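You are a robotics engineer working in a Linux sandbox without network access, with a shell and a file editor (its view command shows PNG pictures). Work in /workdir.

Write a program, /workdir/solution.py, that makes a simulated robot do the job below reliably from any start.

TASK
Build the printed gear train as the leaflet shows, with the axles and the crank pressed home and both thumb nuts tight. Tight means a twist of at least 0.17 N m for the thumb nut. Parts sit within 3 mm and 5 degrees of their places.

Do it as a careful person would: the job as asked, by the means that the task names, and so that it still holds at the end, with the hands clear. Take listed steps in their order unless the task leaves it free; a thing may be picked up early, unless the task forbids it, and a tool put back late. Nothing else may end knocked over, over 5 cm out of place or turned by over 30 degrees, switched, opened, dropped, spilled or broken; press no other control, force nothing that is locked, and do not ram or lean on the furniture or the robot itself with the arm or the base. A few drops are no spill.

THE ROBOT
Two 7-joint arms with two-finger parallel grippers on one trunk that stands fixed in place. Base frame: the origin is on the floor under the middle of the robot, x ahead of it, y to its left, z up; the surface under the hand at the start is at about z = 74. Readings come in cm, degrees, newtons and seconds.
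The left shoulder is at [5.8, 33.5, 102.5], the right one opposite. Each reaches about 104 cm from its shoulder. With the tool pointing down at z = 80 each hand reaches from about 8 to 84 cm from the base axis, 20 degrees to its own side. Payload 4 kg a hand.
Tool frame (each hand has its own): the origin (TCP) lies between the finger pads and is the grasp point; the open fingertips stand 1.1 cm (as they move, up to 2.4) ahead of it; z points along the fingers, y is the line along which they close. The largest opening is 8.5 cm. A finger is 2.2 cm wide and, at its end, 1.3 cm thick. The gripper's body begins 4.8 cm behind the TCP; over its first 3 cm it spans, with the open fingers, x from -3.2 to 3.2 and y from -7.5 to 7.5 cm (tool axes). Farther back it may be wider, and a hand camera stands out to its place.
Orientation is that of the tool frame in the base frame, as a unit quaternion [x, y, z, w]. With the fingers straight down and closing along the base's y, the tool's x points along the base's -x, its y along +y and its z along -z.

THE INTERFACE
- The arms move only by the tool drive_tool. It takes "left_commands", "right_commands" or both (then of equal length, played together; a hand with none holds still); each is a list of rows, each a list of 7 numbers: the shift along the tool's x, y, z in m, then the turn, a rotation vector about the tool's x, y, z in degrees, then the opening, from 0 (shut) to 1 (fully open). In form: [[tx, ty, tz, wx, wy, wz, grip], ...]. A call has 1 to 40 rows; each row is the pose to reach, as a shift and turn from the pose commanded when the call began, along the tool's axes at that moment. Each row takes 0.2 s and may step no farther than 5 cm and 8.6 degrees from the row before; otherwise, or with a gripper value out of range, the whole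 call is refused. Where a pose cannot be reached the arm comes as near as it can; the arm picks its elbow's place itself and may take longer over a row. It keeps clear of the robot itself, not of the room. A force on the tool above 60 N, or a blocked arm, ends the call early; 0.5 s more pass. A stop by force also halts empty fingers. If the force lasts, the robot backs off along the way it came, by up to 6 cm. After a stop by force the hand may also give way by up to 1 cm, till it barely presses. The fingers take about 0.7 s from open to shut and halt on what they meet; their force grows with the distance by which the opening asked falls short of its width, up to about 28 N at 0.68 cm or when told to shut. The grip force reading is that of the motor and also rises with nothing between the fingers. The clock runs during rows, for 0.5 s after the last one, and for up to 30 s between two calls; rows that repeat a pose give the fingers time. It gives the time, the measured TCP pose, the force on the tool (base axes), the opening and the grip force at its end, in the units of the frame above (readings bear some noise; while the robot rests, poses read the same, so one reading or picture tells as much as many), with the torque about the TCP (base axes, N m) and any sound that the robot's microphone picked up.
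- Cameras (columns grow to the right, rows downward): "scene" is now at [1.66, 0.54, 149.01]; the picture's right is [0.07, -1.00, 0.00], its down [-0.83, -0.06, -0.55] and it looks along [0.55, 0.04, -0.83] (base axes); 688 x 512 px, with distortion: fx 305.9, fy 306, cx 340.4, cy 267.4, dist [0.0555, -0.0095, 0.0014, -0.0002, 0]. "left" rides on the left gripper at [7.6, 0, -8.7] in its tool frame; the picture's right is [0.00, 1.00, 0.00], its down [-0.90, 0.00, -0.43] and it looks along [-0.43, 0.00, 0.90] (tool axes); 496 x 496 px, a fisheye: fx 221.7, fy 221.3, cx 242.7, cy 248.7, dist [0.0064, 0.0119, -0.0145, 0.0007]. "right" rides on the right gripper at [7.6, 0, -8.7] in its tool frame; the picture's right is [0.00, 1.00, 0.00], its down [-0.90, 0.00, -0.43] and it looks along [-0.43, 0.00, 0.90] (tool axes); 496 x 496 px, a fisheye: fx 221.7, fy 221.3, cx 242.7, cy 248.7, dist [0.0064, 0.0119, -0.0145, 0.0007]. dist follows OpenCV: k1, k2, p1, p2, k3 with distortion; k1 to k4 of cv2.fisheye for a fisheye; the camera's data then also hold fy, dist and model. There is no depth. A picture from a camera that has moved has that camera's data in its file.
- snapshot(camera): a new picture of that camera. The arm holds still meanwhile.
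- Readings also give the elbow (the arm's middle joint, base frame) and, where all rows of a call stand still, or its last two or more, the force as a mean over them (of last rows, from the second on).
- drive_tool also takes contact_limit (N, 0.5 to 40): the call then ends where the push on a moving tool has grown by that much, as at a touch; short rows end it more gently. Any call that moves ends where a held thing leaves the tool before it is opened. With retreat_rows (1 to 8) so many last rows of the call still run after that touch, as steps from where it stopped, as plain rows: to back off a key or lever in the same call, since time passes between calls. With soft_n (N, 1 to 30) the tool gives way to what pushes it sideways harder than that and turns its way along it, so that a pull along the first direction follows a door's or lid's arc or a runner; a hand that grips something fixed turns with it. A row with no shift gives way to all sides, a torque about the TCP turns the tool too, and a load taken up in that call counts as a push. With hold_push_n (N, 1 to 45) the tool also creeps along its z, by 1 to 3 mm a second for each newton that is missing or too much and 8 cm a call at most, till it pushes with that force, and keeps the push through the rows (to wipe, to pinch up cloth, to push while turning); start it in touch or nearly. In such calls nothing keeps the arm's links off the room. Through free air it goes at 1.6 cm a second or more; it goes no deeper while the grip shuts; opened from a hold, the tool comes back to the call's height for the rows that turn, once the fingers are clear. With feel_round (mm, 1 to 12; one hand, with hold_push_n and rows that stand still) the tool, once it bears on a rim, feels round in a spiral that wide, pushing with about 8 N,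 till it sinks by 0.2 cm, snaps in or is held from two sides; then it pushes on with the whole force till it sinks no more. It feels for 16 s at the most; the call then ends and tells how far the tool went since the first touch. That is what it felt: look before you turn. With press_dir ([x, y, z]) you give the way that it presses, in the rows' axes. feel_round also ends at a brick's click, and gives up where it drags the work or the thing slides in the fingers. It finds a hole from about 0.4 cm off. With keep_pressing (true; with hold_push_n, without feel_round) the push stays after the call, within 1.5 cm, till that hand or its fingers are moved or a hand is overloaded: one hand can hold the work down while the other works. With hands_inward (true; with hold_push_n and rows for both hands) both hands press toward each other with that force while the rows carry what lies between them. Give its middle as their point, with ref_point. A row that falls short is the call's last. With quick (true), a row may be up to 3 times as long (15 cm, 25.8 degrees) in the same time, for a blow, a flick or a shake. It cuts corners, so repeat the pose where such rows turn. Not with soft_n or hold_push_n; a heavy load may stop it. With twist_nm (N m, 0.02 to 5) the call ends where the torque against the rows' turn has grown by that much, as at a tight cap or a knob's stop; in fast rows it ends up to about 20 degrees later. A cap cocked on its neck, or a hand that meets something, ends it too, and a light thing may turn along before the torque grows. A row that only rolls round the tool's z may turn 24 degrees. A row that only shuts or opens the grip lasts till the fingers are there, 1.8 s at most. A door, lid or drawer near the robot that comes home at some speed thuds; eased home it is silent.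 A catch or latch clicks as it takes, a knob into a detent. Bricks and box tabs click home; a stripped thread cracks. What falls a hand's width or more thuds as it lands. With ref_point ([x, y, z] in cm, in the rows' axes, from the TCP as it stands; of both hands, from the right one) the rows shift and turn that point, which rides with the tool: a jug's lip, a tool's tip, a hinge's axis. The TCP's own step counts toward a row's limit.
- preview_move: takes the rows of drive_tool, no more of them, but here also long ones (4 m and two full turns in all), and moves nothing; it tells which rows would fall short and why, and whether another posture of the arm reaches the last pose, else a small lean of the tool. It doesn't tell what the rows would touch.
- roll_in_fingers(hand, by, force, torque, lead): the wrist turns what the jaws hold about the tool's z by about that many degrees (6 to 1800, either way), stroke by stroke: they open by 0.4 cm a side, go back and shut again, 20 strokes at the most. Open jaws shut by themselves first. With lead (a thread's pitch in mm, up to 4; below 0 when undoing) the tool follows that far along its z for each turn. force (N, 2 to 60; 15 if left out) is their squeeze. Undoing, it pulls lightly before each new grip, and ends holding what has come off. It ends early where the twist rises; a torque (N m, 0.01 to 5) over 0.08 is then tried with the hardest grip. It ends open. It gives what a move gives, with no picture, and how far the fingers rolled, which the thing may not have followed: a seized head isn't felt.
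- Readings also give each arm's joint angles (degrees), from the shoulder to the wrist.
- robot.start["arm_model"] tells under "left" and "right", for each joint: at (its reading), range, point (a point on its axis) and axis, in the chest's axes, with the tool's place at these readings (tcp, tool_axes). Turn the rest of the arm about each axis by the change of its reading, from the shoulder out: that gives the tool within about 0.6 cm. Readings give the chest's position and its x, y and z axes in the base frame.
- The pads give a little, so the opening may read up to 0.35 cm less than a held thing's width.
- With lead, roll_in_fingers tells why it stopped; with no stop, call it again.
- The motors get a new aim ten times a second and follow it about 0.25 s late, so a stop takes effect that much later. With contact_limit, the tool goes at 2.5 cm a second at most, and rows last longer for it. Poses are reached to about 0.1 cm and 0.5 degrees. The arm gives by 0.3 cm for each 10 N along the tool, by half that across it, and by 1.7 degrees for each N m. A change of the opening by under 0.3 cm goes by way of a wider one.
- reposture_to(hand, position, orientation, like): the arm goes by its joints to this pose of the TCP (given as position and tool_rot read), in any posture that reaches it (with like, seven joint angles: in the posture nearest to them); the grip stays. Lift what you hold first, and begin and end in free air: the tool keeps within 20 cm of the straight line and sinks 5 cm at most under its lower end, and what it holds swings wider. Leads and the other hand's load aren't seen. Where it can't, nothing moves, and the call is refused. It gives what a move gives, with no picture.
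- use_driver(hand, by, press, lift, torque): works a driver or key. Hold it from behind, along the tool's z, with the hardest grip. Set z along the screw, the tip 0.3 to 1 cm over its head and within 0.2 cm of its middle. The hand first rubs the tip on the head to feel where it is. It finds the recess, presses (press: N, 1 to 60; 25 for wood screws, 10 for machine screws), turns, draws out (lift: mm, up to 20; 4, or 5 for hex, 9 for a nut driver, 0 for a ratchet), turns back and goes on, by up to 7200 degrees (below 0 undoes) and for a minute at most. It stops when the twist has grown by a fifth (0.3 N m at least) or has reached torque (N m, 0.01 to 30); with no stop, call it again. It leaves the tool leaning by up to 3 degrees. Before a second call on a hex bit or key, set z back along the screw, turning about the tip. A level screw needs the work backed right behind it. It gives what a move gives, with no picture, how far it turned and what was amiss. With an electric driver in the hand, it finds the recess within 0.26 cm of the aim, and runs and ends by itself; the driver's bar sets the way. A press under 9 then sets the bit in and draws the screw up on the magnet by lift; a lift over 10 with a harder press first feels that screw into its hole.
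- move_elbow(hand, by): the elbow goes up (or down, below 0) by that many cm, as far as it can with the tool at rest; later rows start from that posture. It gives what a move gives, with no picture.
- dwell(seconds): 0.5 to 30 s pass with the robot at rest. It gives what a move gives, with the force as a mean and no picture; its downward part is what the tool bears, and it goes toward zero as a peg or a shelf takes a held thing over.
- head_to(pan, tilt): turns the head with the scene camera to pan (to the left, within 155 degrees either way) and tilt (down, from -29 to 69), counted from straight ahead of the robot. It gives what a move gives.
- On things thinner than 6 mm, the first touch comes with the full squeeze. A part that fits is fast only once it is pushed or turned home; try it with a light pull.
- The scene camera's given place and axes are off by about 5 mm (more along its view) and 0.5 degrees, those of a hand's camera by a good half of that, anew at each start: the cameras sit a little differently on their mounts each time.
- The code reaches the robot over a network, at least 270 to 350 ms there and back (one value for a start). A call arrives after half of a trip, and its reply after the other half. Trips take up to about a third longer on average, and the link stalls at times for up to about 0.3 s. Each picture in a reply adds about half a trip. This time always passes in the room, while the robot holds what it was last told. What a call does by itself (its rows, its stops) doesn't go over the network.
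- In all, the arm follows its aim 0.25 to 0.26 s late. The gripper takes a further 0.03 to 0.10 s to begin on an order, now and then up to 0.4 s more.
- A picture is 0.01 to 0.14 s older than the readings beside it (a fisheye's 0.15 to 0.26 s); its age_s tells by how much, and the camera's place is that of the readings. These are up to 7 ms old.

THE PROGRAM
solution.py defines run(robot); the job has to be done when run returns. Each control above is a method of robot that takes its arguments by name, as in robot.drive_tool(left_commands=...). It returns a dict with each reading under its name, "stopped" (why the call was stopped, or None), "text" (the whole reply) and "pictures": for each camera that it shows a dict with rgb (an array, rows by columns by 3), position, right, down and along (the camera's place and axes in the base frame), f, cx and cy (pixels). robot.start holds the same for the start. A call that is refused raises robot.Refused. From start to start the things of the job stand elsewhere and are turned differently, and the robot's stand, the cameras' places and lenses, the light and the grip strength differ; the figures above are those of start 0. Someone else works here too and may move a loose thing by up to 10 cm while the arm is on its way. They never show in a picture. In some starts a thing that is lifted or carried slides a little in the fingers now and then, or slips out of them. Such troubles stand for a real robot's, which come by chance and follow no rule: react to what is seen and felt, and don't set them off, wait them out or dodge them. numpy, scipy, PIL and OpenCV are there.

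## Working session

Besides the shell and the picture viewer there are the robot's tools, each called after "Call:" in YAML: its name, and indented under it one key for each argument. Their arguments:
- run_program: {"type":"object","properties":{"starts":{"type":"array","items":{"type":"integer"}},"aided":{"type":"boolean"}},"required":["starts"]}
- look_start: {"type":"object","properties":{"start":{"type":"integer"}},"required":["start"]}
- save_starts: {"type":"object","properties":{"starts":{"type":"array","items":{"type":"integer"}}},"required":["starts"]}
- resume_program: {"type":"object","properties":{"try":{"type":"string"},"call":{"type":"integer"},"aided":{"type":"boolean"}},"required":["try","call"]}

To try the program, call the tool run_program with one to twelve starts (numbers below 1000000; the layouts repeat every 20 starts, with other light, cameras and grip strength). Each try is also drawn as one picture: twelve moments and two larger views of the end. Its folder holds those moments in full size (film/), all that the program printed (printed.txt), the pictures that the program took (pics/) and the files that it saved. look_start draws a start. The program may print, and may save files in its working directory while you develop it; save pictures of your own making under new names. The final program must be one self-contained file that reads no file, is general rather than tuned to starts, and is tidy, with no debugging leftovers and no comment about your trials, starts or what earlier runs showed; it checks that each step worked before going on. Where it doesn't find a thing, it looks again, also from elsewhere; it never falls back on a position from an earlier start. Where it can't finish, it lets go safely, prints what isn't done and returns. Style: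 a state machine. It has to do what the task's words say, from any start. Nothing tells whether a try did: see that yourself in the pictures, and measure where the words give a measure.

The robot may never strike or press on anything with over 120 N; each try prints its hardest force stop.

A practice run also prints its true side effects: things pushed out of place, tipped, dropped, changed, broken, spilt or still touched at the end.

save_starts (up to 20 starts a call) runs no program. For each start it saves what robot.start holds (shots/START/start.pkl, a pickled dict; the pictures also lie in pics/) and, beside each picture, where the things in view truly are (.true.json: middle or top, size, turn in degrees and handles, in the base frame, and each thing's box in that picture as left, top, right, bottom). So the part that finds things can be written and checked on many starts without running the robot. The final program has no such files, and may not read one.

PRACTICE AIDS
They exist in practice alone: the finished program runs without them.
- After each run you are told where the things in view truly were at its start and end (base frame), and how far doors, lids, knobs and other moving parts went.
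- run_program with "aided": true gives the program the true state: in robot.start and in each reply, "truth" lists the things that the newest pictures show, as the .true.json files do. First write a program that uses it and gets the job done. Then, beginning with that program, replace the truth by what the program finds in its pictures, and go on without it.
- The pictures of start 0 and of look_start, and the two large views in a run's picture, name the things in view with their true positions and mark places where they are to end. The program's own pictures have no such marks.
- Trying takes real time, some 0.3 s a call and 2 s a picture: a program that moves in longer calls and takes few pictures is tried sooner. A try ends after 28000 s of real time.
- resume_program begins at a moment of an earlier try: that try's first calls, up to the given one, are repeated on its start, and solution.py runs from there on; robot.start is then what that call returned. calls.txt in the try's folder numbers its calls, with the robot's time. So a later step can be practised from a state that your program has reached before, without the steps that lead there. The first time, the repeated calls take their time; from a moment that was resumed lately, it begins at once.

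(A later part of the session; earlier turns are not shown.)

```bash
cd /workdir && cat src/10_head.py src/15_shapes.py src/20_view.py src/25_parts.py
```

```text
import copy
from functools import lru_cache
from itertools import permutations, product
from typing import NamedTuple

import cv2
import numpy as np
from scipy.ndimage import gaussian_filter1d, maximum_filter1d
from scipy.optimize import least_squares
from scipy.spatial.transform import Rotation as Rot

UP = np.array([0.0, 0.0, 1.0])
DOWN = Rot.from_quat([0, 1, 0, 0])
OVER = Rot.from_quat([1, 0, 0, 0])
CAMERA_IN_TOOL = np.array([7.6, 0.0, -8.7])


def spin(degrees):
    return Rot.from_euler("z", degrees, degrees=True)


def facing(yaw, pitch=0.0):
    """Tool orientation: fingers down, turned by yaw, then leant toward the camera's side by pitch."""
    return spin(yaw) * Rot.from_euler("y", -pitch, degrees=True) * DOWN


def swing(a, b):
    """The least rotation that takes the direction a to the direction b."""
    axis = np.cross(a, b)
    size = np.linalg.norm(axis)
    if size < 1e-9:
        return Rot.from_rotvec([0.0 if np.dot(a, b) > 0 else np.pi, 0, 0])
    return Rot.from_rotvec(axis / size * np.arctan2(size, np.dot(a, b)))


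def bearing(v):
    return float(np.degrees(np.arctan2(v[1], v[0])))


def wrap(degrees):
    return (degrees + 180.0) % 360.0 - 180.0


def at(point, z):
    return np.array([point[0], point[1], z], float)


def tip_length(width):
    """How far the fingertips stand ahead of the TCP at this opening."""
    return float(np.sqrt(5.71 ** 2 - (width / 2 - 0.49) ** 2) - 3.27)


class Trouble(Exception):
    """A step did not work out."""


class Lost(Trouble):
    """A part is not where it was thought to be."""


class Slipped(Lost):
    """The held part has left the fingers."""


class Slid(Trouble):
    """The held part has shifted in the fingers."""


class Misplaced(Trouble):
    """A part that was let go is not on its seat."""


class OutOfReach(Trouble):
    """The arm fell short of a pose."""


class Pose:
    """A place and an orientation."""

    def __init__(self, p, r=Rot.identity()):
        self.p, self.r = np.array(p, float), r

    def __call__(self, points):
        return np.asarray(points, float) @ self.r.as_matrix().T + self.p

    def __mul__(self, other):
        return Pose(self(other.p), self.r * other.r)

    def inverse(self):
        back = self.r.inv()
        return Pose(-back.apply(self.p), back)

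    def nudged(self, twist, pivot=(0, 0, 0)):
        """Shifted by twist[:3] and turned by twist[3:] (degrees) about a point of its own."""
        turn, centre = Rot.from_rotvec(twist[3:], degrees=True), self(pivot)
        return Pose(centre + twist[:3] + turn.apply(self.p - centre), turn * self.r)

    axis = property(lambda self: self.r.apply(UP))
    tilt = property(lambda self: float(np.degrees(np.arccos(np.clip(self.axis[2], -1, 1)))))
    yaw = property(lambda self: bearing(self.r.apply([1, 0, 0])))


def box(low, high, count=2):
    """A grid of points that fills a box."""
    axes = [np.linspace(a, b, n) for a, b, n in zip(low, high, np.broadcast_to(count, 3))]
    return np.stack(np.meshgrid(*axes), -1).reshape(-1, 3)


def circle(radius, z=0.0, x=0.0, count=24):
    angle = np.arange(count) * 2 * np.pi / count
    return np.column_stack([x + radius * np.cos(angle), radius * np.sin(angle), np.full(count, float(z))])


def rod(radius, bottom, top, x=0.0):
    return np.vstack([circle(radius, bottom, x), circle(radius, top, x)])


def gripper_boxes(width):
    """The gripper as boxes in the tool frame: fingers, their links, body, wrist and camera."""
    half, tip = width / 2, tip_length(width)
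    boxes = []
    for side in (1, -1):
        boxes += [((-1.1, side * half, tip - 3.8), (1.1, side * (half + 1.35), tip)),
                  ((-1.4, side * (half + 0.3), tip - 5.5), (1.4, side * (half + 3.0), tip - 3.0)),
                  ((-1.9, side * 1.3, -6.0), (1.9, side * min(7.5, half + 4.0), tip - 5.0))]
    return boxes + [((-3.2, -5.5, -8.0), (3.2, 5.5, -4.8)),
                    ((-4.6, -4.6, -30.0), (4.6, 4.6, -9.0)),
                    ((4.0, -2.2, -12.5), (10.0, 2.2, -7.6))]


class View:
    """A picture from a hand's fisheye camera, together with that camera."""

    def __init__(self, picture, hand):
        self.rgb = np.asarray(picture["rgb"], np.uint8)
        self.hand = hand
        self.dist = np.array(picture["dist"], float)
        self.focal = np.array([picture["f"], picture["fy"]], float)
        self.centre = np.array([picture["cx"], picture["cy"]], float)
        self.given = (np.array(picture["position"], float),
                      np.array([picture["right"], picture["down"], picture["along"]], float))
        self.tool = hand.pose
        self.remount(hand.mount)
        self.valid = self.clear_area(hand.width)
        self.grey = self.grey_level()

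    def remount(self, mount):
        """Applies a correction of the camera's seat: a shift and a turn in the camera's own axes."""
        origin, axes = self.given
        self.origin = origin - self.hand.bias + mount[:3] @ axes
        self.axes = Rot.from_rotvec(mount[3:], degrees=True).as_matrix().T @ axes

    def project(self, points):
        q, k = (np.asarray(points, float) - self.origin) @ self.axes.T, self.dist
        r = np.hypot(q[..., 0], q[..., 1]) + 1e-12
        angle = np.minimum(np.arctan2(r, q[..., 2]), 1.4)
        t = angle * angle
        scale = angle * (1 + t * (k[0] + t * (k[1] + t * (k[2] + t * k[3])))) / r
        return self.centre + self.focal * q[..., :2] * scale[..., None]

    def clear_area(self, width):
        """The pixels that are inside the lens's circle and not covered by the gripper."""
        rows, columns = self.rgb.shape[:2]
        valid = cv2.circle(np.zeros((rows, columns), np.uint8), (columns // 2, rows // 2), rows // 2 - 8, 1, -1)
        half, tip = width / 2, tip_length(width)
        covers = [((-3.2, y, -8.0), (3.2, y + 4, -6.0)) for y in range(-18, 18, 4)]
        for side in (1, -1):
            covers += [((-1.1, side * half, tip - 4.0), (1.0, side * (half + 1.5), tip - 0.1)),
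                       ((-1.1, side * half, tip - 7.0), (1.3, side * (half + 4.5), tip - 3.0)),
                       ((-1.1, side * (half + 3), -8.0), (2.0, side * 14, tip - 5.0))]
        for low, high in covers:
            corners = self.project(self.tool(box(low, high, 3)))
            cv2.fillConvexPoly(valid, cv2.convexHull(np.round(corners).astype(np.int32)), 0)
        return cv2.erode(valid, np.ones((3, 3), np.uint8)) > 0

    def grey_level(self):
        """The colour that the grey table has in this picture."""
        pixels = self.rgb[::3, ::3][self.valid[::3, ::3]].astype(np.float32)
        top = pixels.max(1)
        pale = pixels[(top > 95) & (top < 250) & (top - pixels.min(1) < 0.33 * top)]
        return np.median(pale, 0) if len(pale) > 50 else np.full(3, 180, np.float32)

    def without(self, solids):
        """The same view with the pixels that these solids cover left out."""
        covered = np.zeros(self.valid.shape, np.uint8)
        for solid in solids:
            cv2.fillConvexPoly(covered, cv2.convexHull(np.round(self.project(solid)).astype(np.int32)), 1)
        view = copy.copy(self)
        view.valid = self.valid & (cv2.dilate(covered, np.ones((5, 5), np.uint8)) == 0)
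        return view

    def sees(self, points):
        uv = np.clip(np.round(self.project(points)), 0, np.subtract(self.valid.shape[::-1], 1)).astype(int)
        return self.valid[uv[..., 1], uv[..., 0]]

    def balanced(self, window=np.s_[:, :]):
        """Colours in units of the table's grey."""
        return self.rgb[window].astype(np.float32) / self.grey

    def sample(self, uv, image=None):
        uv = np.asarray(uv, np.float32)
        return cv2.remap(self.balanced() if image is None else image, uv[..., 0], uv[..., 1], cv2.INTER_CUBIC)

    def pixel_size(self, point):
        return float(np.linalg.norm(point - self.origin) / self.focal[0])


TABLE = 74.0
PLATE, AXLE_TOP, STUD_TOP = 1.95, 6.75, 7.9
AXLE_X = [(i - 2) * 3.75 for i in range(5)]
STUD_X = [-12.0, 12.0]


class Hold(NamedTuple):
    """Where the fingers can hold a part: their tips `height` above its underside and at `x` along it,
    closing across it within `slack` degrees."""

    width: float
    height: float
    x: float = 0.0
    slack: float = 90.0
    for_fitting: bool = True


class Part:
    """A part, modelled about the middle of its underside, with its seat on the base and its present pose.

    It goes down on (or, an axle, into) something whose top is `entry` above the table. It is carried with
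    `leeway` under it, for it may slide in the fingers."""

    def __init__(self, kind, name, colour, painted, holds, x, z, entry, unpainted=()):
        self.kind, self.name, self.colour, self.holds, self.entry = kind, name, colour, holds, entry
        self.painted, self.solids = painted, [*painted, *unpainted]
        self.seat = Pose([x, 0, z])
        self.points = np.vstack(self.solids)
        self.middle = UP * self.points[:, 2].max() / 2
        self.radius = float(np.linalg.norm(self.points - self.middle, axis=1).max())
        self.round = kind not in ("bridge", "crank")
        self.reversible = kind in ("axle", "spacer", "pillar", "nut")
        self.pressed = kind in ("axle", "crank")
        self.leeway = 2.0 if kind == "bridge" else float(np.clip(2 * self.middle[2] - holds[0].height + 0.2, 1.3, 3.0))
        self.pose, self.handled, self.entered, self.fitted = None, False, False, False

    def resting(self, xy, rotation):
        """The pose in which it rests on the table, turned this way, with its middle over xy."""
        pose = Pose(at(xy, 0) - at(rotation.apply(self.middle), 0), rotation)
        return Pose(pose.p + UP * (TABLE - pose(self.points)[:, 2].min()), rotation)


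def parts_in_order():
    """The parts in the leaflet's order."""
    def tube(kind, name, colour, height, grip, x, entry):
        return Part(kind, name, colour, [rod(0.8, 0, height)], [Hold(1.6, grip)], x, PLATE, entry)

    def double_gear(colour, i):
        return Part("gear", f"{colour} gear", colour, [rod(2.52, 0, 0.8), rod(1.3, 0.8, 1.8)],
                    [Hold(2.92, 1.0), Hold(5.4, 0.15, for_fitting=False)], AXLE_X[i], PLATE + 0.9 * (i - 1), AXLE_TOP)

    return [
        *(Part("axle", f"axle {i + 1}", "steel", [rod(0.4, 0, 5.8)], [Hold(0.8, 1.5)], x, 0.95, PLATE)
          for i, x in enumerate(AXLE_X)),
        tube("spacer", "green spacer", "green", 0.9, 0.15, AXLE_X[2], AXLE_TOP),
        tube("spacer", "blue spacer", "blue", 1.8, 0.4, AXLE_X[3], AXLE_TOP),
        tube("spacer", "purple spacer", "purple", 2.7, 0.8, AXLE_X[4], AXLE_TOP),
        Part("pinion", "pinion", "red", [rod(1.3, 0, 0.9), rod(0.7, 0, 6.0)], [Hold(1.41, 2.6)],
             AXLE_X[0], PLATE, AXLE_TOP),
        double_gear("yellow", 1), double_gear("green", 2), double_gear("blue", 3),
        Part("gear", "output gear", "purple", [rod(2.52, 0, 0.8), rod(0.9, 0.8, 1.0)], [Hold(5.4, 0.15)],
             AXLE_X[4], PLATE + 2.7, AXLE_TOP),
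        *(tube("pillar", f"pillar {i + 1}", "black", 3.8, 1.5, x, STUD_TOP) for i, x in enumerate(STUD_X)),
        Part("bridge", "bridge", "orange", [box((-13.1, -1.1, 0), (13.1, 1.1, 0.8), (14, 2, 2))],
             [Hold(2.2, -0.15, x, slack=1) for x in (0.0, -1.9, 1.9)], 0.0, PLATE + 3.8, STUD_TOP),
        *(Part("nut", f"thumb nut {i + 1}", "black", [rod(1.14, 0, 1.2)], [Hold(2.35, 0.25)], x, PLATE + 4.6, STUD_TOP)
          for i, x in enumerate(STUD_X)),
        Part("crank", "crank", "red", [rod(1.18, 0, 1.75), box((0, -0.7, 1.3), (3.6, 0.7, 1.7))],
             [Hold(2.4, 0.3, slack=16), Hold(0.85, 2.1, 3.0, for_fitting=False)], AXLE_X[0], PLATE + 4.9, PLATE + 6.0,
             unpainted=[rod(0.42, 1.7, 3.7, 3.0)])]
```

```bash
cd /workdir && cat src/30_fit.py
```

```text
HUES = {"red": (-25, 13, 0.33), "orange": (15, 29.3, 0.4), "yellow": (41, 65, 0.42),
        "green": (85, 150, 0.27), "blue": (195, 238, 0.3), "purple": (245, 295, 0.27)}
X, Y, Z, ROLL, PITCH, YAW = np.eye(6)


def paint(colours, name):
    """How surely each pixel has the named colour, from 0 to 1."""
    hue, saturation, value = np.moveaxis(cv2.cvtColor(np.maximum(colours, 0), cv2.COLOR_RGB2HSV), -1, 0)
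    if name == "black":
        lit = float(np.clip(np.percentile(value, 70), 0.65, 1.0))
        return np.clip((0.66 - value / lit) / 0.2, 0, 1) * (saturation * value < np.where(hue < 60, 0.2, 0.11))
    low, high, edge = HUES[name]
    return np.clip(saturation / edge - 0.5, 0, 1) * ((hue - low) % 360 < high - low) * (value > 0.12)


def blurred(image, sigma):
    return cv2.GaussianBlur(image, (0, 0), sigma)


class Patch:
    """The piece of a picture around a part, for comparing the part's outline with a model's."""

    FINE = 4

    def __init__(self, view, colour, points, margin):
        self.view = view
        pixel = view.pixel_size(points.mean(0))
        uv, pad = view.project(points), margin / pixel + 3
        limit = view.valid.shape[::-1]
        self.corner = np.clip(uv.min(0) - pad, 0, np.subtract(limit, 2)).astype(int)
        end = np.clip(uv.max(0) + pad, self.corner + 2, limit).astype(int)
        window = np.s_[self.corner[1]:end[1], self.corner[0]:end[0]]
        self.valid = view.valid[window].astype(np.float32)
        self.seen = paint(view.balanced(window), colour).astype(np.float32) * self.valid
        contours = cv2.findContours((self.seen > 0.5).astype(np.uint8), cv2.RETR_EXTERNAL, cv2.CHAIN_APPROX_SIMPLE)[0]
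        filled = cv2.drawContours(np.zeros(self.seen.shape, np.uint8), contours, -1, 1, -1)
        self.seen = np.maximum(self.seen, cv2.erode(filled, np.ones((3, 3), np.uint8)))
        self.blobs = cv2.connectedComponents(filled)[1]
        self.band = cv2.getStructuringElement(cv2.MORPH_ELLIPSE, (2 * int(0.6 / pixel + 0.5) + 1,) * 2)

    def draw(self, solids, pose):
        rows, columns = self.seen.shape
        canvas = np.zeros((rows * self.FINE, columns * self.FINE), np.uint8)
        for solid in solids:
            uv = ((self.view.project(pose(solid)) - self.corner + 0.5) * self.FINE - 0.5) * 16
            cv2.fillConvexPoly(canvas, cv2.convexHull(np.round(uv).astype(np.int32)), 255, cv2.LINE_8, 4)
        return cv2.resize(canvas, (columns, rows), interpolation=cv2.INTER_AREA) * self.valid / 255

    def overlap(self, solids, pose):
        """Intersection over union of the model's outline and, close around it, the blobs that it touches."""
        model = self.draw(solids, pose) > 0.5
        seen = np.isin(self.blobs, np.setdiff1d(self.blobs[model], [0])) & (cv2.dilate(model * np.uint8(1), self.band) > 0)
        return float((model & seen).sum() / max((model | seen).sum(), 1))


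def fit_outline(views, part, pose, freedoms, spread=None, reach=0.6):
    """Moves a part's model along the given freedoms till its outline matches the pictures.

    Returns the pose and the overlap in each view."""
    freedoms = np.array(freedoms, float)
    patches = [Patch(view, part.colour, pose(part.points), reach + 0.6) for view in views]
    pixel = np.mean([view.pixel_size(pose(part.middle)) for view in views])
    units = np.where(np.abs(freedoms[:, :3]).any(1), pixel, np.degrees(pixel / part.radius))
    stiffness = (units / spread) ** 2 * 0.6 if spread is not None else np.zeros(len(units))
    x = np.zeros(len(units))

    def placed(values):
        return pose.nudged((values * units) @ freedoms, part.middle)

    def misfit(values, sigma):
        model = placed(values)
        return np.concatenate([blurred(p.draw(part.painted, model) - p.seen, sigma).ravel() for p in patches])

    sigma = max(1.0, 0.6 * reach / pixel)
    while True:
        for _ in range(3):
            error, probe = misfit(x, sigma), 0.5 * sigma
            slopes = np.array([misfit(x + probe * e, sigma) - misfit(x - probe * e, sigma)
                               for e in np.eye(len(x))]) / (2 * probe)
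            normal = slopes @ slopes.T
            normal += np.diag(stiffness + 0.002 * normal.trace() / len(x) + 1e-6)
            step = np.clip(np.linalg.solve(normal, -slopes @ error - stiffness * x), -2 * sigma, 2 * sigma)
            x += step
            if np.abs(step).max() < 0.08 * sigma:
                break
        if sigma <= 1.0:
            return placed(x), [p.overlap(part.painted, placed(x)) for p in patches]
        sigma = max(1.0, sigma / 2)


class Rim:
    """Points on the edges of a flat face, with normals that point into the face."""

    def __init__(self, length, width, z, holes):
        along, across = np.linspace(-0.47, 0.47, 36), np.linspace(-0.4, 0.4, 10)
        points, normals = [], []
        for s in (1, -1):
            points += [np.column_stack([along * length, 0 * along + s * width / 2, 0 * along + z]),
                       np.column_stack([0 * across + s * length / 2, across * width, 0 * across + z])]
            normals += [np.tile([0, -s, 0], (36, 1)), np.tile([-s, 0, 0], (10, 1))]
        self.outer = 92
        for x, radius in holes:
            points.append(circle(radius, z, x, 18))
            normals.append(circle(1.0, 0, 0, 18))
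        self.points, self.normals = np.vstack(points), np.vstack(normals).astype(float)

    def measure(self, view, pose, shade, reach):
        """Where the picture shows these edges: which ones, their pixels and their normals in the picture."""
        points, normals = pose(self.points), pose.r.apply(self.normals)
        uv = view.project(points)
        tangent = view.project(points + 0.01 * np.cross(normals, pose.axis)) - uv
        n = tangent[:, ::-1] * [-1, 1] / np.linalg.norm(tangent, axis=1)[:, None]
        n *= np.sign(((view.project(points + 0.01 * normals) - uv) * n).sum(1))[:, None]
        span = max(1.5, reach / view.pixel_size(pose.p)) + 2
        offsets = np.arange(-span, span + 0.01, 0.25)
        profiles = shade(view.sample(uv[:, None] + offsets[:, None] * n[:, None]))
        rise, offsets = gaussian_filter1d(profiles, 2.5, axis=1, order=1)[:, 7:-7] * 4, offsets[7:-7]
        peak = np.clip(rise.argmax(1), 1, len(offsets) - 2)
        before, top, after = (rise[np.arange(len(peak)), peak + d] for d in (-1, 0, 1))
        shift = offsets[peak] + 0.125 * (before - after) / np.minimum(before - 2 * top + after, -1e-6)
        sharp = ((view.origin - points) * normals).sum(1) > 0
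        sharp[self.outer:] |= shade is brightness
        good = (top > before) & (top > after) & (top > 0.045) & sharp & view.sees(points)
        return good, (uv + shift[:, None] * n)[good], n[good]

    def misfit(self, view, pose, measured):
        good, uv, n = measured
        return ((view.project(pose(self.points[good])) - uv) * n).sum(1)

    def fit(self, views, pose, shade, freedoms, reaches, spread=3.0):
        """Returns the pose that matches the edges and how many edge points agree with it."""
        freedoms, x = np.array(freedoms, float), np.zeros(len(freedoms))
        for reach in reaches:
            found = [self.measure(view, pose.nudged(x @ freedoms), shade, reach) for view in views]

            def residuals(values):
                moved = pose.nudged(values @ freedoms)
                return np.concatenate([self.misfit(v, moved, m) for v, m in zip(views, found)] + [0.3 * values / spread])

            result = least_squares(residuals, x, loss="cauchy", f_scale=max(0.3, 2 * reach), max_nfev=15)
            x = result.x
        return pose.nudged(x @ freedoms), int((np.abs(result.fun[:-len(x)]) < 0.6).sum())


def brightness(colours):
    return colours.mean(-1)


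def orangeness(colours):
    return 1.6 * (colours[..., 0] - colours[..., 1])


def whiteness(colours):
    return np.clip(colours.min(-1) - 0.55, 0, 0.75)


def oddness(colours):
    """1 where a picture shows something other than the bare table."""
    smooth = blurred(colours, 1.0)
    value = smooth.max(-1)
    slope = np.hypot(*np.gradient(np.log(value + 0.05)))
    return (value - smooth.min(-1) > 0.25 * value) | (value < 0.5) | (slope > 0.03)


def calibrate(hands, views, rim, base):
    """Finds how the cameras really sit on the hands from views of the base from all round.

    Returns the base's pose and the share of edge points that agree with it."""
    x = np.concatenate([hand.mount for hand in hands] + [np.zeros(4)])
    spread = np.array(([0.4] * 3 + [0.5] * 3) * len(hands) + [3.0, 3.0, 0.15, 5.0])
    terms = [np.hstack([np.eye(3)[:, :2]] + [view.tool.r.as_matrix() * (view.hand is hand) for hand in hands])
             for view in views]
    offsets = np.concatenate([view.given[0] - view.tool(CAMERA_IN_TOOL) for view in views])
    bias = np.linalg.solve(sum(t.T @ t for t in terms) + 0.05 * np.eye(terms[0].shape[1]), np.vstack(terms).T @ offsets)
    for hand in hands:
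        hand.bias = at(bias, 0)

    def settle(values):
        for view in views:
            view.remount(values[6 * hands.index(view.hand):][:6])
        return base.nudged(values[-4:] @ np.array([X, Y, Z, YAW]))

    for reach in (1.0, 0.6, 0.35, 0.2, 0.12):
        pose = settle(x)
        found = [rim.measure(view, pose, brightness, reach) for view in views]

        def residuals(values):
            moved = settle(values)
            return np.concatenate([rim.misfit(v, moved, m) for v, m in zip(views, found)] + [0.3 * values / spread])

        result = least_squares(residuals, x, loss="cauchy", f_scale=max(0.3, 2 * reach), max_nfev=15)
        x = result.x
    for i, hand in enumerate(hands):
        hand.mount = x[6 * i:][:6]
    return settle(x), float(np.mean(np.abs(result.fun[:-len(x)]) < 0.6))


class Grid:
    """Square cells on a level above the table, for top views and for heights."""

    def __init__(self, cell, low, high):
        self.cell, self.low = cell, np.array(low, float)
        self.xy = np.stack(np.meshgrid(*(np.arange(a, b, cell) for a, b in zip(low, high)), indexing="ij"), -1)
        self.shape = self.xy.shape[:2]

    def level(self, z):
        return np.dstack([self.xy, np.full(self.shape, z)])

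    def index(self, points):
        cells = np.round((np.asarray(points)[..., :2] - self.low) / self.cell).astype(int)
        return tuple(np.clip(cells[..., i], 0, self.shape[i] - 1) for i in (0, 1))

    def footprint(self, points):
        mask = np.zeros(self.shape, np.uint8)
        corners = np.round((points[:, :2] - self.low)[:, ::-1] / self.cell * 16).astype(np.int32)
        return cv2.fillConvexPoly(mask, cv2.convexHull(corners), 1, cv2.LINE_8, 4) > 0

    def top_view(self, views, z, shade):
        """A shade of the level z seen from above, each cell taken from the nearest camera that sees it."""
        points = self.level(z)
        image, nearest = np.zeros(self.shape, np.float32), np.full(self.shape, np.inf)
        for view in views:
            distance = np.where(view.sees(points), np.linalg.norm(points - view.origin, axis=-1), np.inf)
            better = distance < nearest
            image[better] = view.sample(view.project(points), shade(view.balanced()).astype(np.float32))[better]
            nearest[better] = distance[better]
        return image

    def spots(self, image, radius):
        """The places where the image has a spot of about this radius."""
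        size = radius / self.cell
        response = blurred(image, 0.6 * size) - blurred(image, 1.3 * size)
        window = np.ones((2 * int(1.5 * size) + 1,) * 2, np.uint8)
        return self.xy[(response == cv2.dilate(response, window)) & (response > 0.17)]

    def find_bar(self, image, length, width, within=True):
        """How much the best bright bar of this size with its middle in the given cells stands out, its place and its yaw."""
        half = int((length / 2 + 2) / self.cell)
        u, v = np.mgrid[-half:half + 1, -half:half + 1] * self.cell
        best = (-1.0, None, 0.0)

        def attempt(yaw):
            c, s = np.cos(np.radians(yaw)), np.sin(np.radians(yaw))
            outside = np.maximum(np.abs(c * u + s * v) - length / 2, np.abs(c * v - s * u) - width / 2)
            inner, ring = (outside < 0) & (outside > -1.2), (outside > 0) & (outside < 0.9)
            kernel = (inner / inner.sum() - ring / ring.sum()).astype(np.float32)
            score = cv2.filter2D(image, -1, kernel, borderType=cv2.BORDER_CONSTANT) * within
            return float(score.max()), self.xy.reshape(-1, 2)[score.argmax()], yaw

        for yaws in (np.arange(-180, 0, 4.0), np.arange(-3, 3.1, 1.0)):
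            best = max((attempt(best[2] + yaw) for yaw in yaws), key=lambda found: found[0])
        return best


def axle_tops(view, centre, reach):
    """The bright, dark-rimmed end faces of axles at the height of centre and within reach of it, nearest first."""
    grid = Grid(0.04, centre[:2] - reach - 0.6, centre[:2] + reach + 0.6)
    points = grid.level(centre[2])
    image = view.sample(view.project(points)).min(-1)
    u, v = np.mgrid[-12:13, -12:13] * grid.cell
    r, sector = np.hypot(u, v), np.floor(np.arctan2(u, v) * 3 / np.pi) % 6

    def mean(mask):
        return cv2.filter2D(image, -1, (mask / mask.sum()).astype(np.float32))

    rims = np.array([mean((r > 0.32) & (r < 0.42) & (sector == i)) for i in range(6)])
    score = (mean(r < 0.27) - 0.5 * (rims.mean(0) + rims.max(0))) * view.sees(points)
    distance = np.linalg.norm(points - centre, axis=-1)
    peaks = (score == cv2.dilate(score, np.ones((21, 21), np.uint8))) & (score > 0.17) & (distance < reach)
    return list(points[peaks][np.argsort(distance[peaks])])
```

```bash
cd /workdir && cat src/40_bench.py
```

```text
def slab(x0, x1, y0, y1, height):
    return box((x0, y0, 0), (x1, y1, height), (7, 2, 2))


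class Bench:
    """What is known of the things on the table."""

    BASE = [slab(-13.7, 13.7, -4.2, 4.2, 1.0), slab(-13.2, 13.2, -3.0, 3.0, PLATE),
            *(rod(0.3, 0, STUD_TOP, x) for x in STUD_X)]
    RACK = [slab(-16.7, 16.7, -7.5, 1.9, 0.5), slab(-14.8, 3.2, -6.3, -3.9, 1.5),
            *(rod(radius, 0, 1.9, x) - [0, 5, 0] for x, radius in ((5.0, 0.3), (9.0, 0.3), (13.3, 0.7)))]
    RACK_HOLES = [(x, -5.1, 0.5) for x in (-13.0, -9.4, -5.8, -2.2, 1.4)]
    BASE_RIM = Rim(26.4, 6.0, PLATE, [(x, 0.39) for x in AXLE_X])
    BRIDGE_RIM = Rim(26.2, 2.2, 0.8, [(AXLE_X[0], 0.74), *((x, 0.43) for x in AXLE_X[1:]), *((x, 0.34) for x in STUD_X)])
    LEANS = {"spacer": [90], "pillar": [90], "nut": [90], "pinion": [98], "gear": [180, 141, 90], "crank": []}

    def __init__(self):
        self.parts = parts_in_order()
        self.grid = Grid(0.3, (12.0, -63.0), (90.0, 63.0))
        self.base = self.rack = None
        self.dismissed = []
        self.clutter = np.zeros(self.grid.shape, np.float32)
        self.bare = np.zeros(self.grid.shape, bool)

    def of_kind(self, kind):
        return [part for part in self.parts if part.kind == kind]

    def where(self, part):
        return self.base * part.seat if part.fitted or part.entered else part.pose

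    def solids(self, but=()):
        """All known things as convex solids in the base frame."""
        things = [(self.base, self.BASE), (self.rack, self.RACK)]
        things += [(self.where(part), part.solids) for part in self.parts if part not in but]
        return [pose(solid) for pose, solids in things if pose is not None for solid in solids]

    def assembly(self):
        return [self.where(part)(solid) for part in self.parts if part.fitted for solid in part.solids]

    def find_base(self, views):
        """Looks for the white plate: anywhere at first, later only where it can have been pushed to."""
        within = self.base is None or np.linalg.norm(self.grid.xy - self.base.p[:2], axis=-1) < 12
        score, xy, yaw = self.grid.find_bar(self.grid.top_view(views, TABLE + PLATE, whiteness), 26.4, 6.0, within)
        if score < (0.2 if self.base is None else 0.08):
            raise Lost("the base is not in view")
        ends = [Pose(at(xy, TABLE), spin(yaw + turn)) for turn in (0, 180)]
        if self.base is None:
            red = self.grid.top_view(views, TABLE + PLATE, lambda colours: paint(colours, "red"))
            mark = box((-8.5, -2.8, 0), (-6.5, -1.2, 0), 7)
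            return max(ends, key=lambda pose: red[self.grid.index(pose(mark))].sum())
        return min(ends, key=lambda pose: abs(wrap(pose.yaw - self.base.yaw)))

    def follow_base(self, views, guesses=()):
        """Measures anew where the base stands, for it slides easily: by its plate, or by the bridge once that is on."""
        bridge = self.of_kind("bridge")[0]
        rim, shade, seat = self.BRIDGE_RIM, orangeness, bridge.seat
        if not bridge.fitted:
            rim, shade, seat = self.BASE_RIM, brightness, Pose((0, 0, 0))
            views = [view.without(self.assembly()) for view in views]
        pose, agreeing = rim.fit(views, self.base * seat, shade, [X, Y, YAW], (0.25, 0.12, 0.1), [0.06, 0.06, 0.2])
        for guess in (self.base, *guesses):
            moved, count = rim.fit(views, guess * seat, shade, [X, Y, YAW], (1.0, 0.6, 0.3, 0.15, 0.1), [0.5, 0.5, 2.0])
            if count > 1.25 * agreeing + 5:
                pose, agreeing = moved, count
        if agreeing < 10:
            raise Lost("the base is not where it was")
        self.base = pose * seat.inverse()
        return agreeing

    def find_loose(self, views):
        """Finds the parts that are not fitted yet, and what else is on the table."""
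        loose = [part for part in self.parts if not part.fitted and not part.entered]
        bridge = self.of_kind("bridge")[0]
        if bridge in loose:
            bridge.pose = self.find_bridge(views)
            if bridge.pose is not None and not bridge.handled:
                self.rack = Pose(at(bridge.pose.p, TABLE), spin(bridge.pose.yaw))
        if self.rack is None:
            raise Lost("the rack is not in view")
        for axle, hole in zip(self.of_kind("axle"), self.RACK_HOLES):
            if axle in loose and not axle.handled:
                axle.pose = Pose(self.rack(hole))
        self.search([part for part in loose if part.kind in self.LEANS], views)
        for kind in ("pillar", "nut"):
            self.share([part for part in loose if part.kind == kind and not part.handled])
        self.map_clutter(views)

    def share(self, twins):
        """Of parts that are alike, each goes to the seat nearer to it."""
        def length(poses):
            return sum(np.sum((pose.p - self.base(twin.seat.p)) ** 2) for twin, pose in zip(twins, poses))

        if all(twin.pose for twin in twins):
            for twin, pose in zip(twins, min(permutations([twin.pose for twin in twins]), key=length)):
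                twin.pose = pose

    def find_bridge(self, views):
        level = TABLE + 2.3
        orange = self.grid.top_view(views, level, lambda c: paint(c, "orange") * np.clip(4 * orangeness(c) - 1.6, 0, 1))
        score, xy, yaw = self.grid.find_bar(orange, 26.2, 2.2)
        return self.measure_bridge(nearest_views(views, at(xy, level), 4), Pose(at(xy, level - 0.8), spin(yaw))) if score > 0.3 else None

    def measure_bridge(self, views, pose):
        """The bridge's pose, with the big hole at its proper end."""
        pose, agreeing = self.BRIDGE_RIM.fit(views, pose, orangeness, [X, Y, Z, YAW], (0.8, 0.4, 0.2, 0.1))
        if agreeing < 30:
            raise Lost("the bridge is not where it was")
        ends, hole = [pose, pose * Pose((0, 0, 0), spin(180))], circle(0.58, 0.8, AXLE_X[0])[None]

        def redness(end):
            return np.mean([view.sample(view.project(end(hole)))[..., 0] for view in views if view.sees(end(hole)).all()] or [1.0])

        return min(ends, key=redness)

    def in_hand(self, part, view, held):
        """How the part sits in the fingers, in which it may have slid."""
        if part.kind == "axle":
            return held
        x, y, z = view.tool.r.as_matrix().T
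        if part.kind == "bridge":
            freedoms = [np.r_[x, 0, 0, 0], np.r_[y, 0, 0, 0], np.r_[0, 0, 0, y], np.r_[0, 0, 0, z]]
            return view.tool.inverse() * self.BRIDGE_RIM.fit([view], view.tool * held, orangeness, freedoms, (0.5, 0.25, 0.1), 1.0)[0]
        pose, overlaps = fit_outline([view], part, view.tool * held, [np.r_[x, 0, 0, 0]], reach=0.3)
        seen = view.tool.inverse() * pose
        return seen if overlaps[0] > 0.7 and np.linalg.norm(seen.p - held.p) > 0.15 else held

    def is_seated(self, part, view):
        """Whether the picture shows the part on its post and down on its seat."""
        seat = self.base * part.seat
        if part.kind == "bridge":
            pose, agreeing = self.BRIDGE_RIM.fit([view], seat, orangeness, [X, Y, Z, YAW], (0.6, 0.3, 0.1))
            self.last_check = (pose.p[2] - seat.p[2], agreeing)
            return agreeing > 20 and abs(pose.p[2] - seat.p[2]) < 0.3
        posts = [self.base(rod(0.4, part.seat.p[2] + 2 * part.middle[2], AXLE_TOP, x)) for x in AXLE_X]
        view = view.without(posts[1:] if part.entry == AXLE_TOP and part.kind != "pinion" else [])
        fits = [fit_outline([view], part, Pose(seat.p + UP * lift, seat.r), [Z], reach=0.4) for lift in (0, 1.5, 3.5)]
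        pose, overlaps = max(fits, key=lambda fit: fit[1][0] - 0.02 * abs(fit[0].p[2] - seat.p[2]))
        self.last_check = (pose.p[2] - seat.p[2], overlaps[0])
        return overlaps[0] > 0.55 and abs(pose.p[2] - seat.p[2]) < (0.9 if part.kind == "spacer" else 0.5)

    def unhidden(self, part, views, point):
        """The views without the fitted things that stand before this point or look like the part."""
        things = [(self.base(solid), "steel") for solid in self.BASE[2:]]
        things += [(self.where(other)(solid), other.colour) for other in self.parts if other.fitted for solid in other.solids]
        return [view.without([solid for solid, colour in things if colour == part.colour
                              or np.linalg.norm(solid.mean(0) - view.origin) < np.linalg.norm(point - view.origin) - 0.5])
                for view in views]

    def examine(self, part, views, point):
        """Like match, but the part may also rest on something and lean in any way."""
        def fitted(pose, freedoms, reach=0.5):
            pose, overlaps = fit_outline(views, part, pose, freedoms, reach=reach)
            return pose, float(np.mean(overlaps))

        views, level = self.unhidden(part, views, point), [X, Y, Z] + [YAW] * (not part.round)
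        resting, overlap = self.match(part, views, point)
        point = fitted(Pose(point - part.middle), [X, Y, Z], 1.5)[0](part.middle)
        starts = [Pose(point - turn.apply(part.middle), turn) for turn in all_turns(part)]
        patches = [Patch(view, part.colour, point + box(-np.ones(3), np.ones(3)) * part.radius, 0.5) for view in views]
        starts.sort(key=lambda pose: -sum(patch.overlap(part.painted, pose) for patch in patches))
        free, best = max((fitted(pose, [X, Y, Z, ROLL, PITCH, YAW], 0.7) for pose in [resting] + starts[:3]), key=lambda fit: fit[1])
        free = self.right_way_up(part, views, free)
        if free.tilt < 12:
            upright = fitted(Pose(free(part.middle) - part.middle, spin(free.yaw)), level, 0.3)
            free, best = upright if upright[1] > best - 0.02 else (free, best)
        if overlap > best - 0.02 and resting.axis @ free.axis > -0.5 - part.reversible:
            return resting, overlap
        return free, best

    @staticmethod
    def right_way_up(part, views, pose):
        """Settles what the outline leaves open. A gear's upper side bears a pointer or a small wheel; the other is plain."""
        if part.kind != "gear":
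            return pose * Pose(2 * part.middle, OVER) if part.reversible and pose.tilt > 90 else pose
        rings, vote = np.array([circle(radius, 0.4, 0, 60) for radius in (1.15, 1.4, 1.65)]), 0.0
        for view in views:
            toward = view.origin - pose.p
            front = pose.axis @ toward / np.linalg.norm(toward)
            points = pose(rings + 0.4 * np.sign(front) * UP)
            shades = brightness(view.sample(view.project(points)))[view.sees(points)]
            if len(shades) > 90:
                low, middle, high = np.percentile(shades, [3, 50, 97])
                vote += front * abs(front) * np.clip((high - low) / middle - 0.35, -0.2, 0.2)
        return pose if vote >= 0 else pose * Pose(0.8 * UP, OVER)

    def match(self, part, views, xy, reach=0.8):
        """The resting pose near xy that explains the pictures best, and how well."""
        def fitted(rotations, freedoms):
            poses = [part.resting(xy, rotation) for rotation in rotations]
            if len(poses) > 1:
                patches = [Patch(view, part.colour, np.vstack([pose(part.points) for pose in poses]), 0.5) for view in views]
                poses.sort(key=lambda pose: -sum(patch.overlap(part.painted, pose) for patch in patches))
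            fits = [fit_outline(views, part, pose, freedoms, reach=reach) for pose in poses[:2]]
            return max(((pose, float(np.mean(overlaps))) for pose, overlaps in fits), key=lambda fit: fit[1])

        turns = [spin(yaw) for yaw in range(0, 360, 30)]
        best = fitted(turns[:1], [X, Y]) if part.round else fitted(turns, [X, Y, YAW])
        for lean in self.LEANS[part.kind] if 0.25 < best[1] < 0.86 else []:
            other = fitted([turn * Rot.from_euler("y", lean, degrees=True) for turn in turns], [X, Y, YAW])
            best = other if other[1] > best[1] + 0.04 else best
        return best

    def search(self, parts, views):
        """Gives each of the parts the blob of its colour that matches it best, or no pose at all."""
        taken = [part.pose.p for part in self.parts if part not in parts and part.pose is not None and not part.fitted]
        found, matches = {}, []
        for part in parts:
            shape = (part.kind, part.colour, part.handled)
            if shape not in found:
                found[shape] = self.candidates(part, views)
            matches += [(score - self.doubt(part, pose(part.middle)), part, pose) for pose, score in found[shape] if score > 0.48]
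        for part in parts:
            part.pose = None
        for score, part, pose in sorted(matches, key=lambda match: -match[0]):
            if part.pose is None and all(np.linalg.norm(pose(part.middle)[:2] - p[:2]) > 1.3 for p in taken):
                part.pose, part.score = pose, score
                taken.append(pose(part.middle))

    def candidates(self, part, views):
        """Poses and overlaps for the blobs of a part's colour. One that has been handled may have fallen onto something."""
        grid, found = self.grid, []
        alike = [self.where(other)(solid) for other in self.parts if other.fitted and other.colour == part.colour for solid in other.solids]
        views = [view.without(alike) for view in views]
        paints = [paint(view.balanced(), part.colour) for view in views]
        support = cv2.dilate(self.heights(but=[part]), np.ones((11, 11), np.uint8)) if part.handled else None
        for height in (0.6, 2.4, 4.2, 6.0, 7.5) if part.handled else (0.6,):
            level = grid.level(TABLE + height)
            seen = [view.sees(level) for view in views]
            votes = sum(view.sample(view.project(level), image) * s for view, image, s in zip(views, paints, seen))
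            for xy in grid.spots((votes / np.maximum(sum(seen), 1)).astype(np.float32), max(1.0, float(part.points[0, 0]))):
                point = at(xy, TABLE + height)
                showing = nearest_views(views, point, 4 if part.handled else 3)
                if showing and (height < 1 or support[grid.index(point)] > height - 2.5):
                    near = part.handled and (part.pose is None or np.linalg.norm(xy - part.pose.p[:2]) < 15)
                    found += [self.examine(part, showing, point)] if near else [self.match(part, showing, point)] * (height < 1)
        return found

    def doubt(self, part, point):
        """What speaks against a thing at this point being the part: its distance, and earlier closer looks."""
        dismissals = sum(kind == part.kind and np.linalg.norm(place[:2] - point[:2]) < 1.5 for kind, place in self.dismissed)
        return 0.002 * np.linalg.norm(point - self.base.p) + 0.2 * dismissals

    def map_clutter(self, views):
        """Whatever is neither bare table nor a known thing is taken to be the higher the wider it is."""
        known = self.solids()
        odd = self.grid.top_view([view.without(known) for view in views], TABLE + 0.3, oddness) > 0.5
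        odd = cv2.morphologyEx(odd.astype(np.uint8), cv2.MORPH_OPEN, np.ones((2, 2), np.uint8))
        odd = cv2.morphologyEx(odd, cv2.MORPH_CLOSE, cv2.getStructuringElement(cv2.MORPH_ELLIPSE, (11, 11)))
        pieces = cv2.connectedComponents(odd)[1]
        floor = np.isin(pieces, pieces[0]) & (odd > 0) & (self.grid.xy[..., 0] < self.base.p[0])
        width = cv2.distanceTransform(odd, cv2.DIST_L2, 3) * self.grid.cell
        self.clutter = np.where((odd > 0) & ~floor, np.maximum(1.5, 2.2 * width), 0).astype(np.float32)
        for part in self.parts:
            if part.pose is not None and not part.fitted and part.kind in self.LEANS:
                own = self.grid.footprint(part.pose(part.points)).astype(np.uint8)
                self.clutter[cv2.dilate(own, cv2.getStructuringElement(cv2.MORPH_ELLIPSE, (11, 11))) > 0] = 0
        self.bare = odd == 0

    def heights(self, but=()):
        """How high things stand above each cell of the table."""
        heights = self.clutter.copy()
        for solid in self.solids(but):
            cells = self.grid.footprint(solid)
            heights[cells] = np.maximum(heights[cells], solid[:, 2].max() - TABLE)
        return heights


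def all_turns(part):
    """Orientations spread over all the ways in which a part can lie."""
    rings = [(0, 1), (30, 6), (60, 10), (90, 12)] + [(120, 10), (150, 6), (180, 1)] * (not part.reversible)
    return [Rot.from_euler("ZYZ", [360 * i / count, tilt, roll], degrees=True)
            for tilt, count in rings for i in range(count) for roll in ([0] if part.round else range(0, 360, 45))]


def nearest_views(views, point, count=3):
    """The views that show a point from nearest and most steeply."""
    showing = [view for view in views if view.sees(point + box((-2, -2, 0), (2, 2, 3))).all()]
    return sorted(showing, key=lambda view: np.linalg.norm((view.origin - point) * [1, 1, 0.4]))[:count]
```

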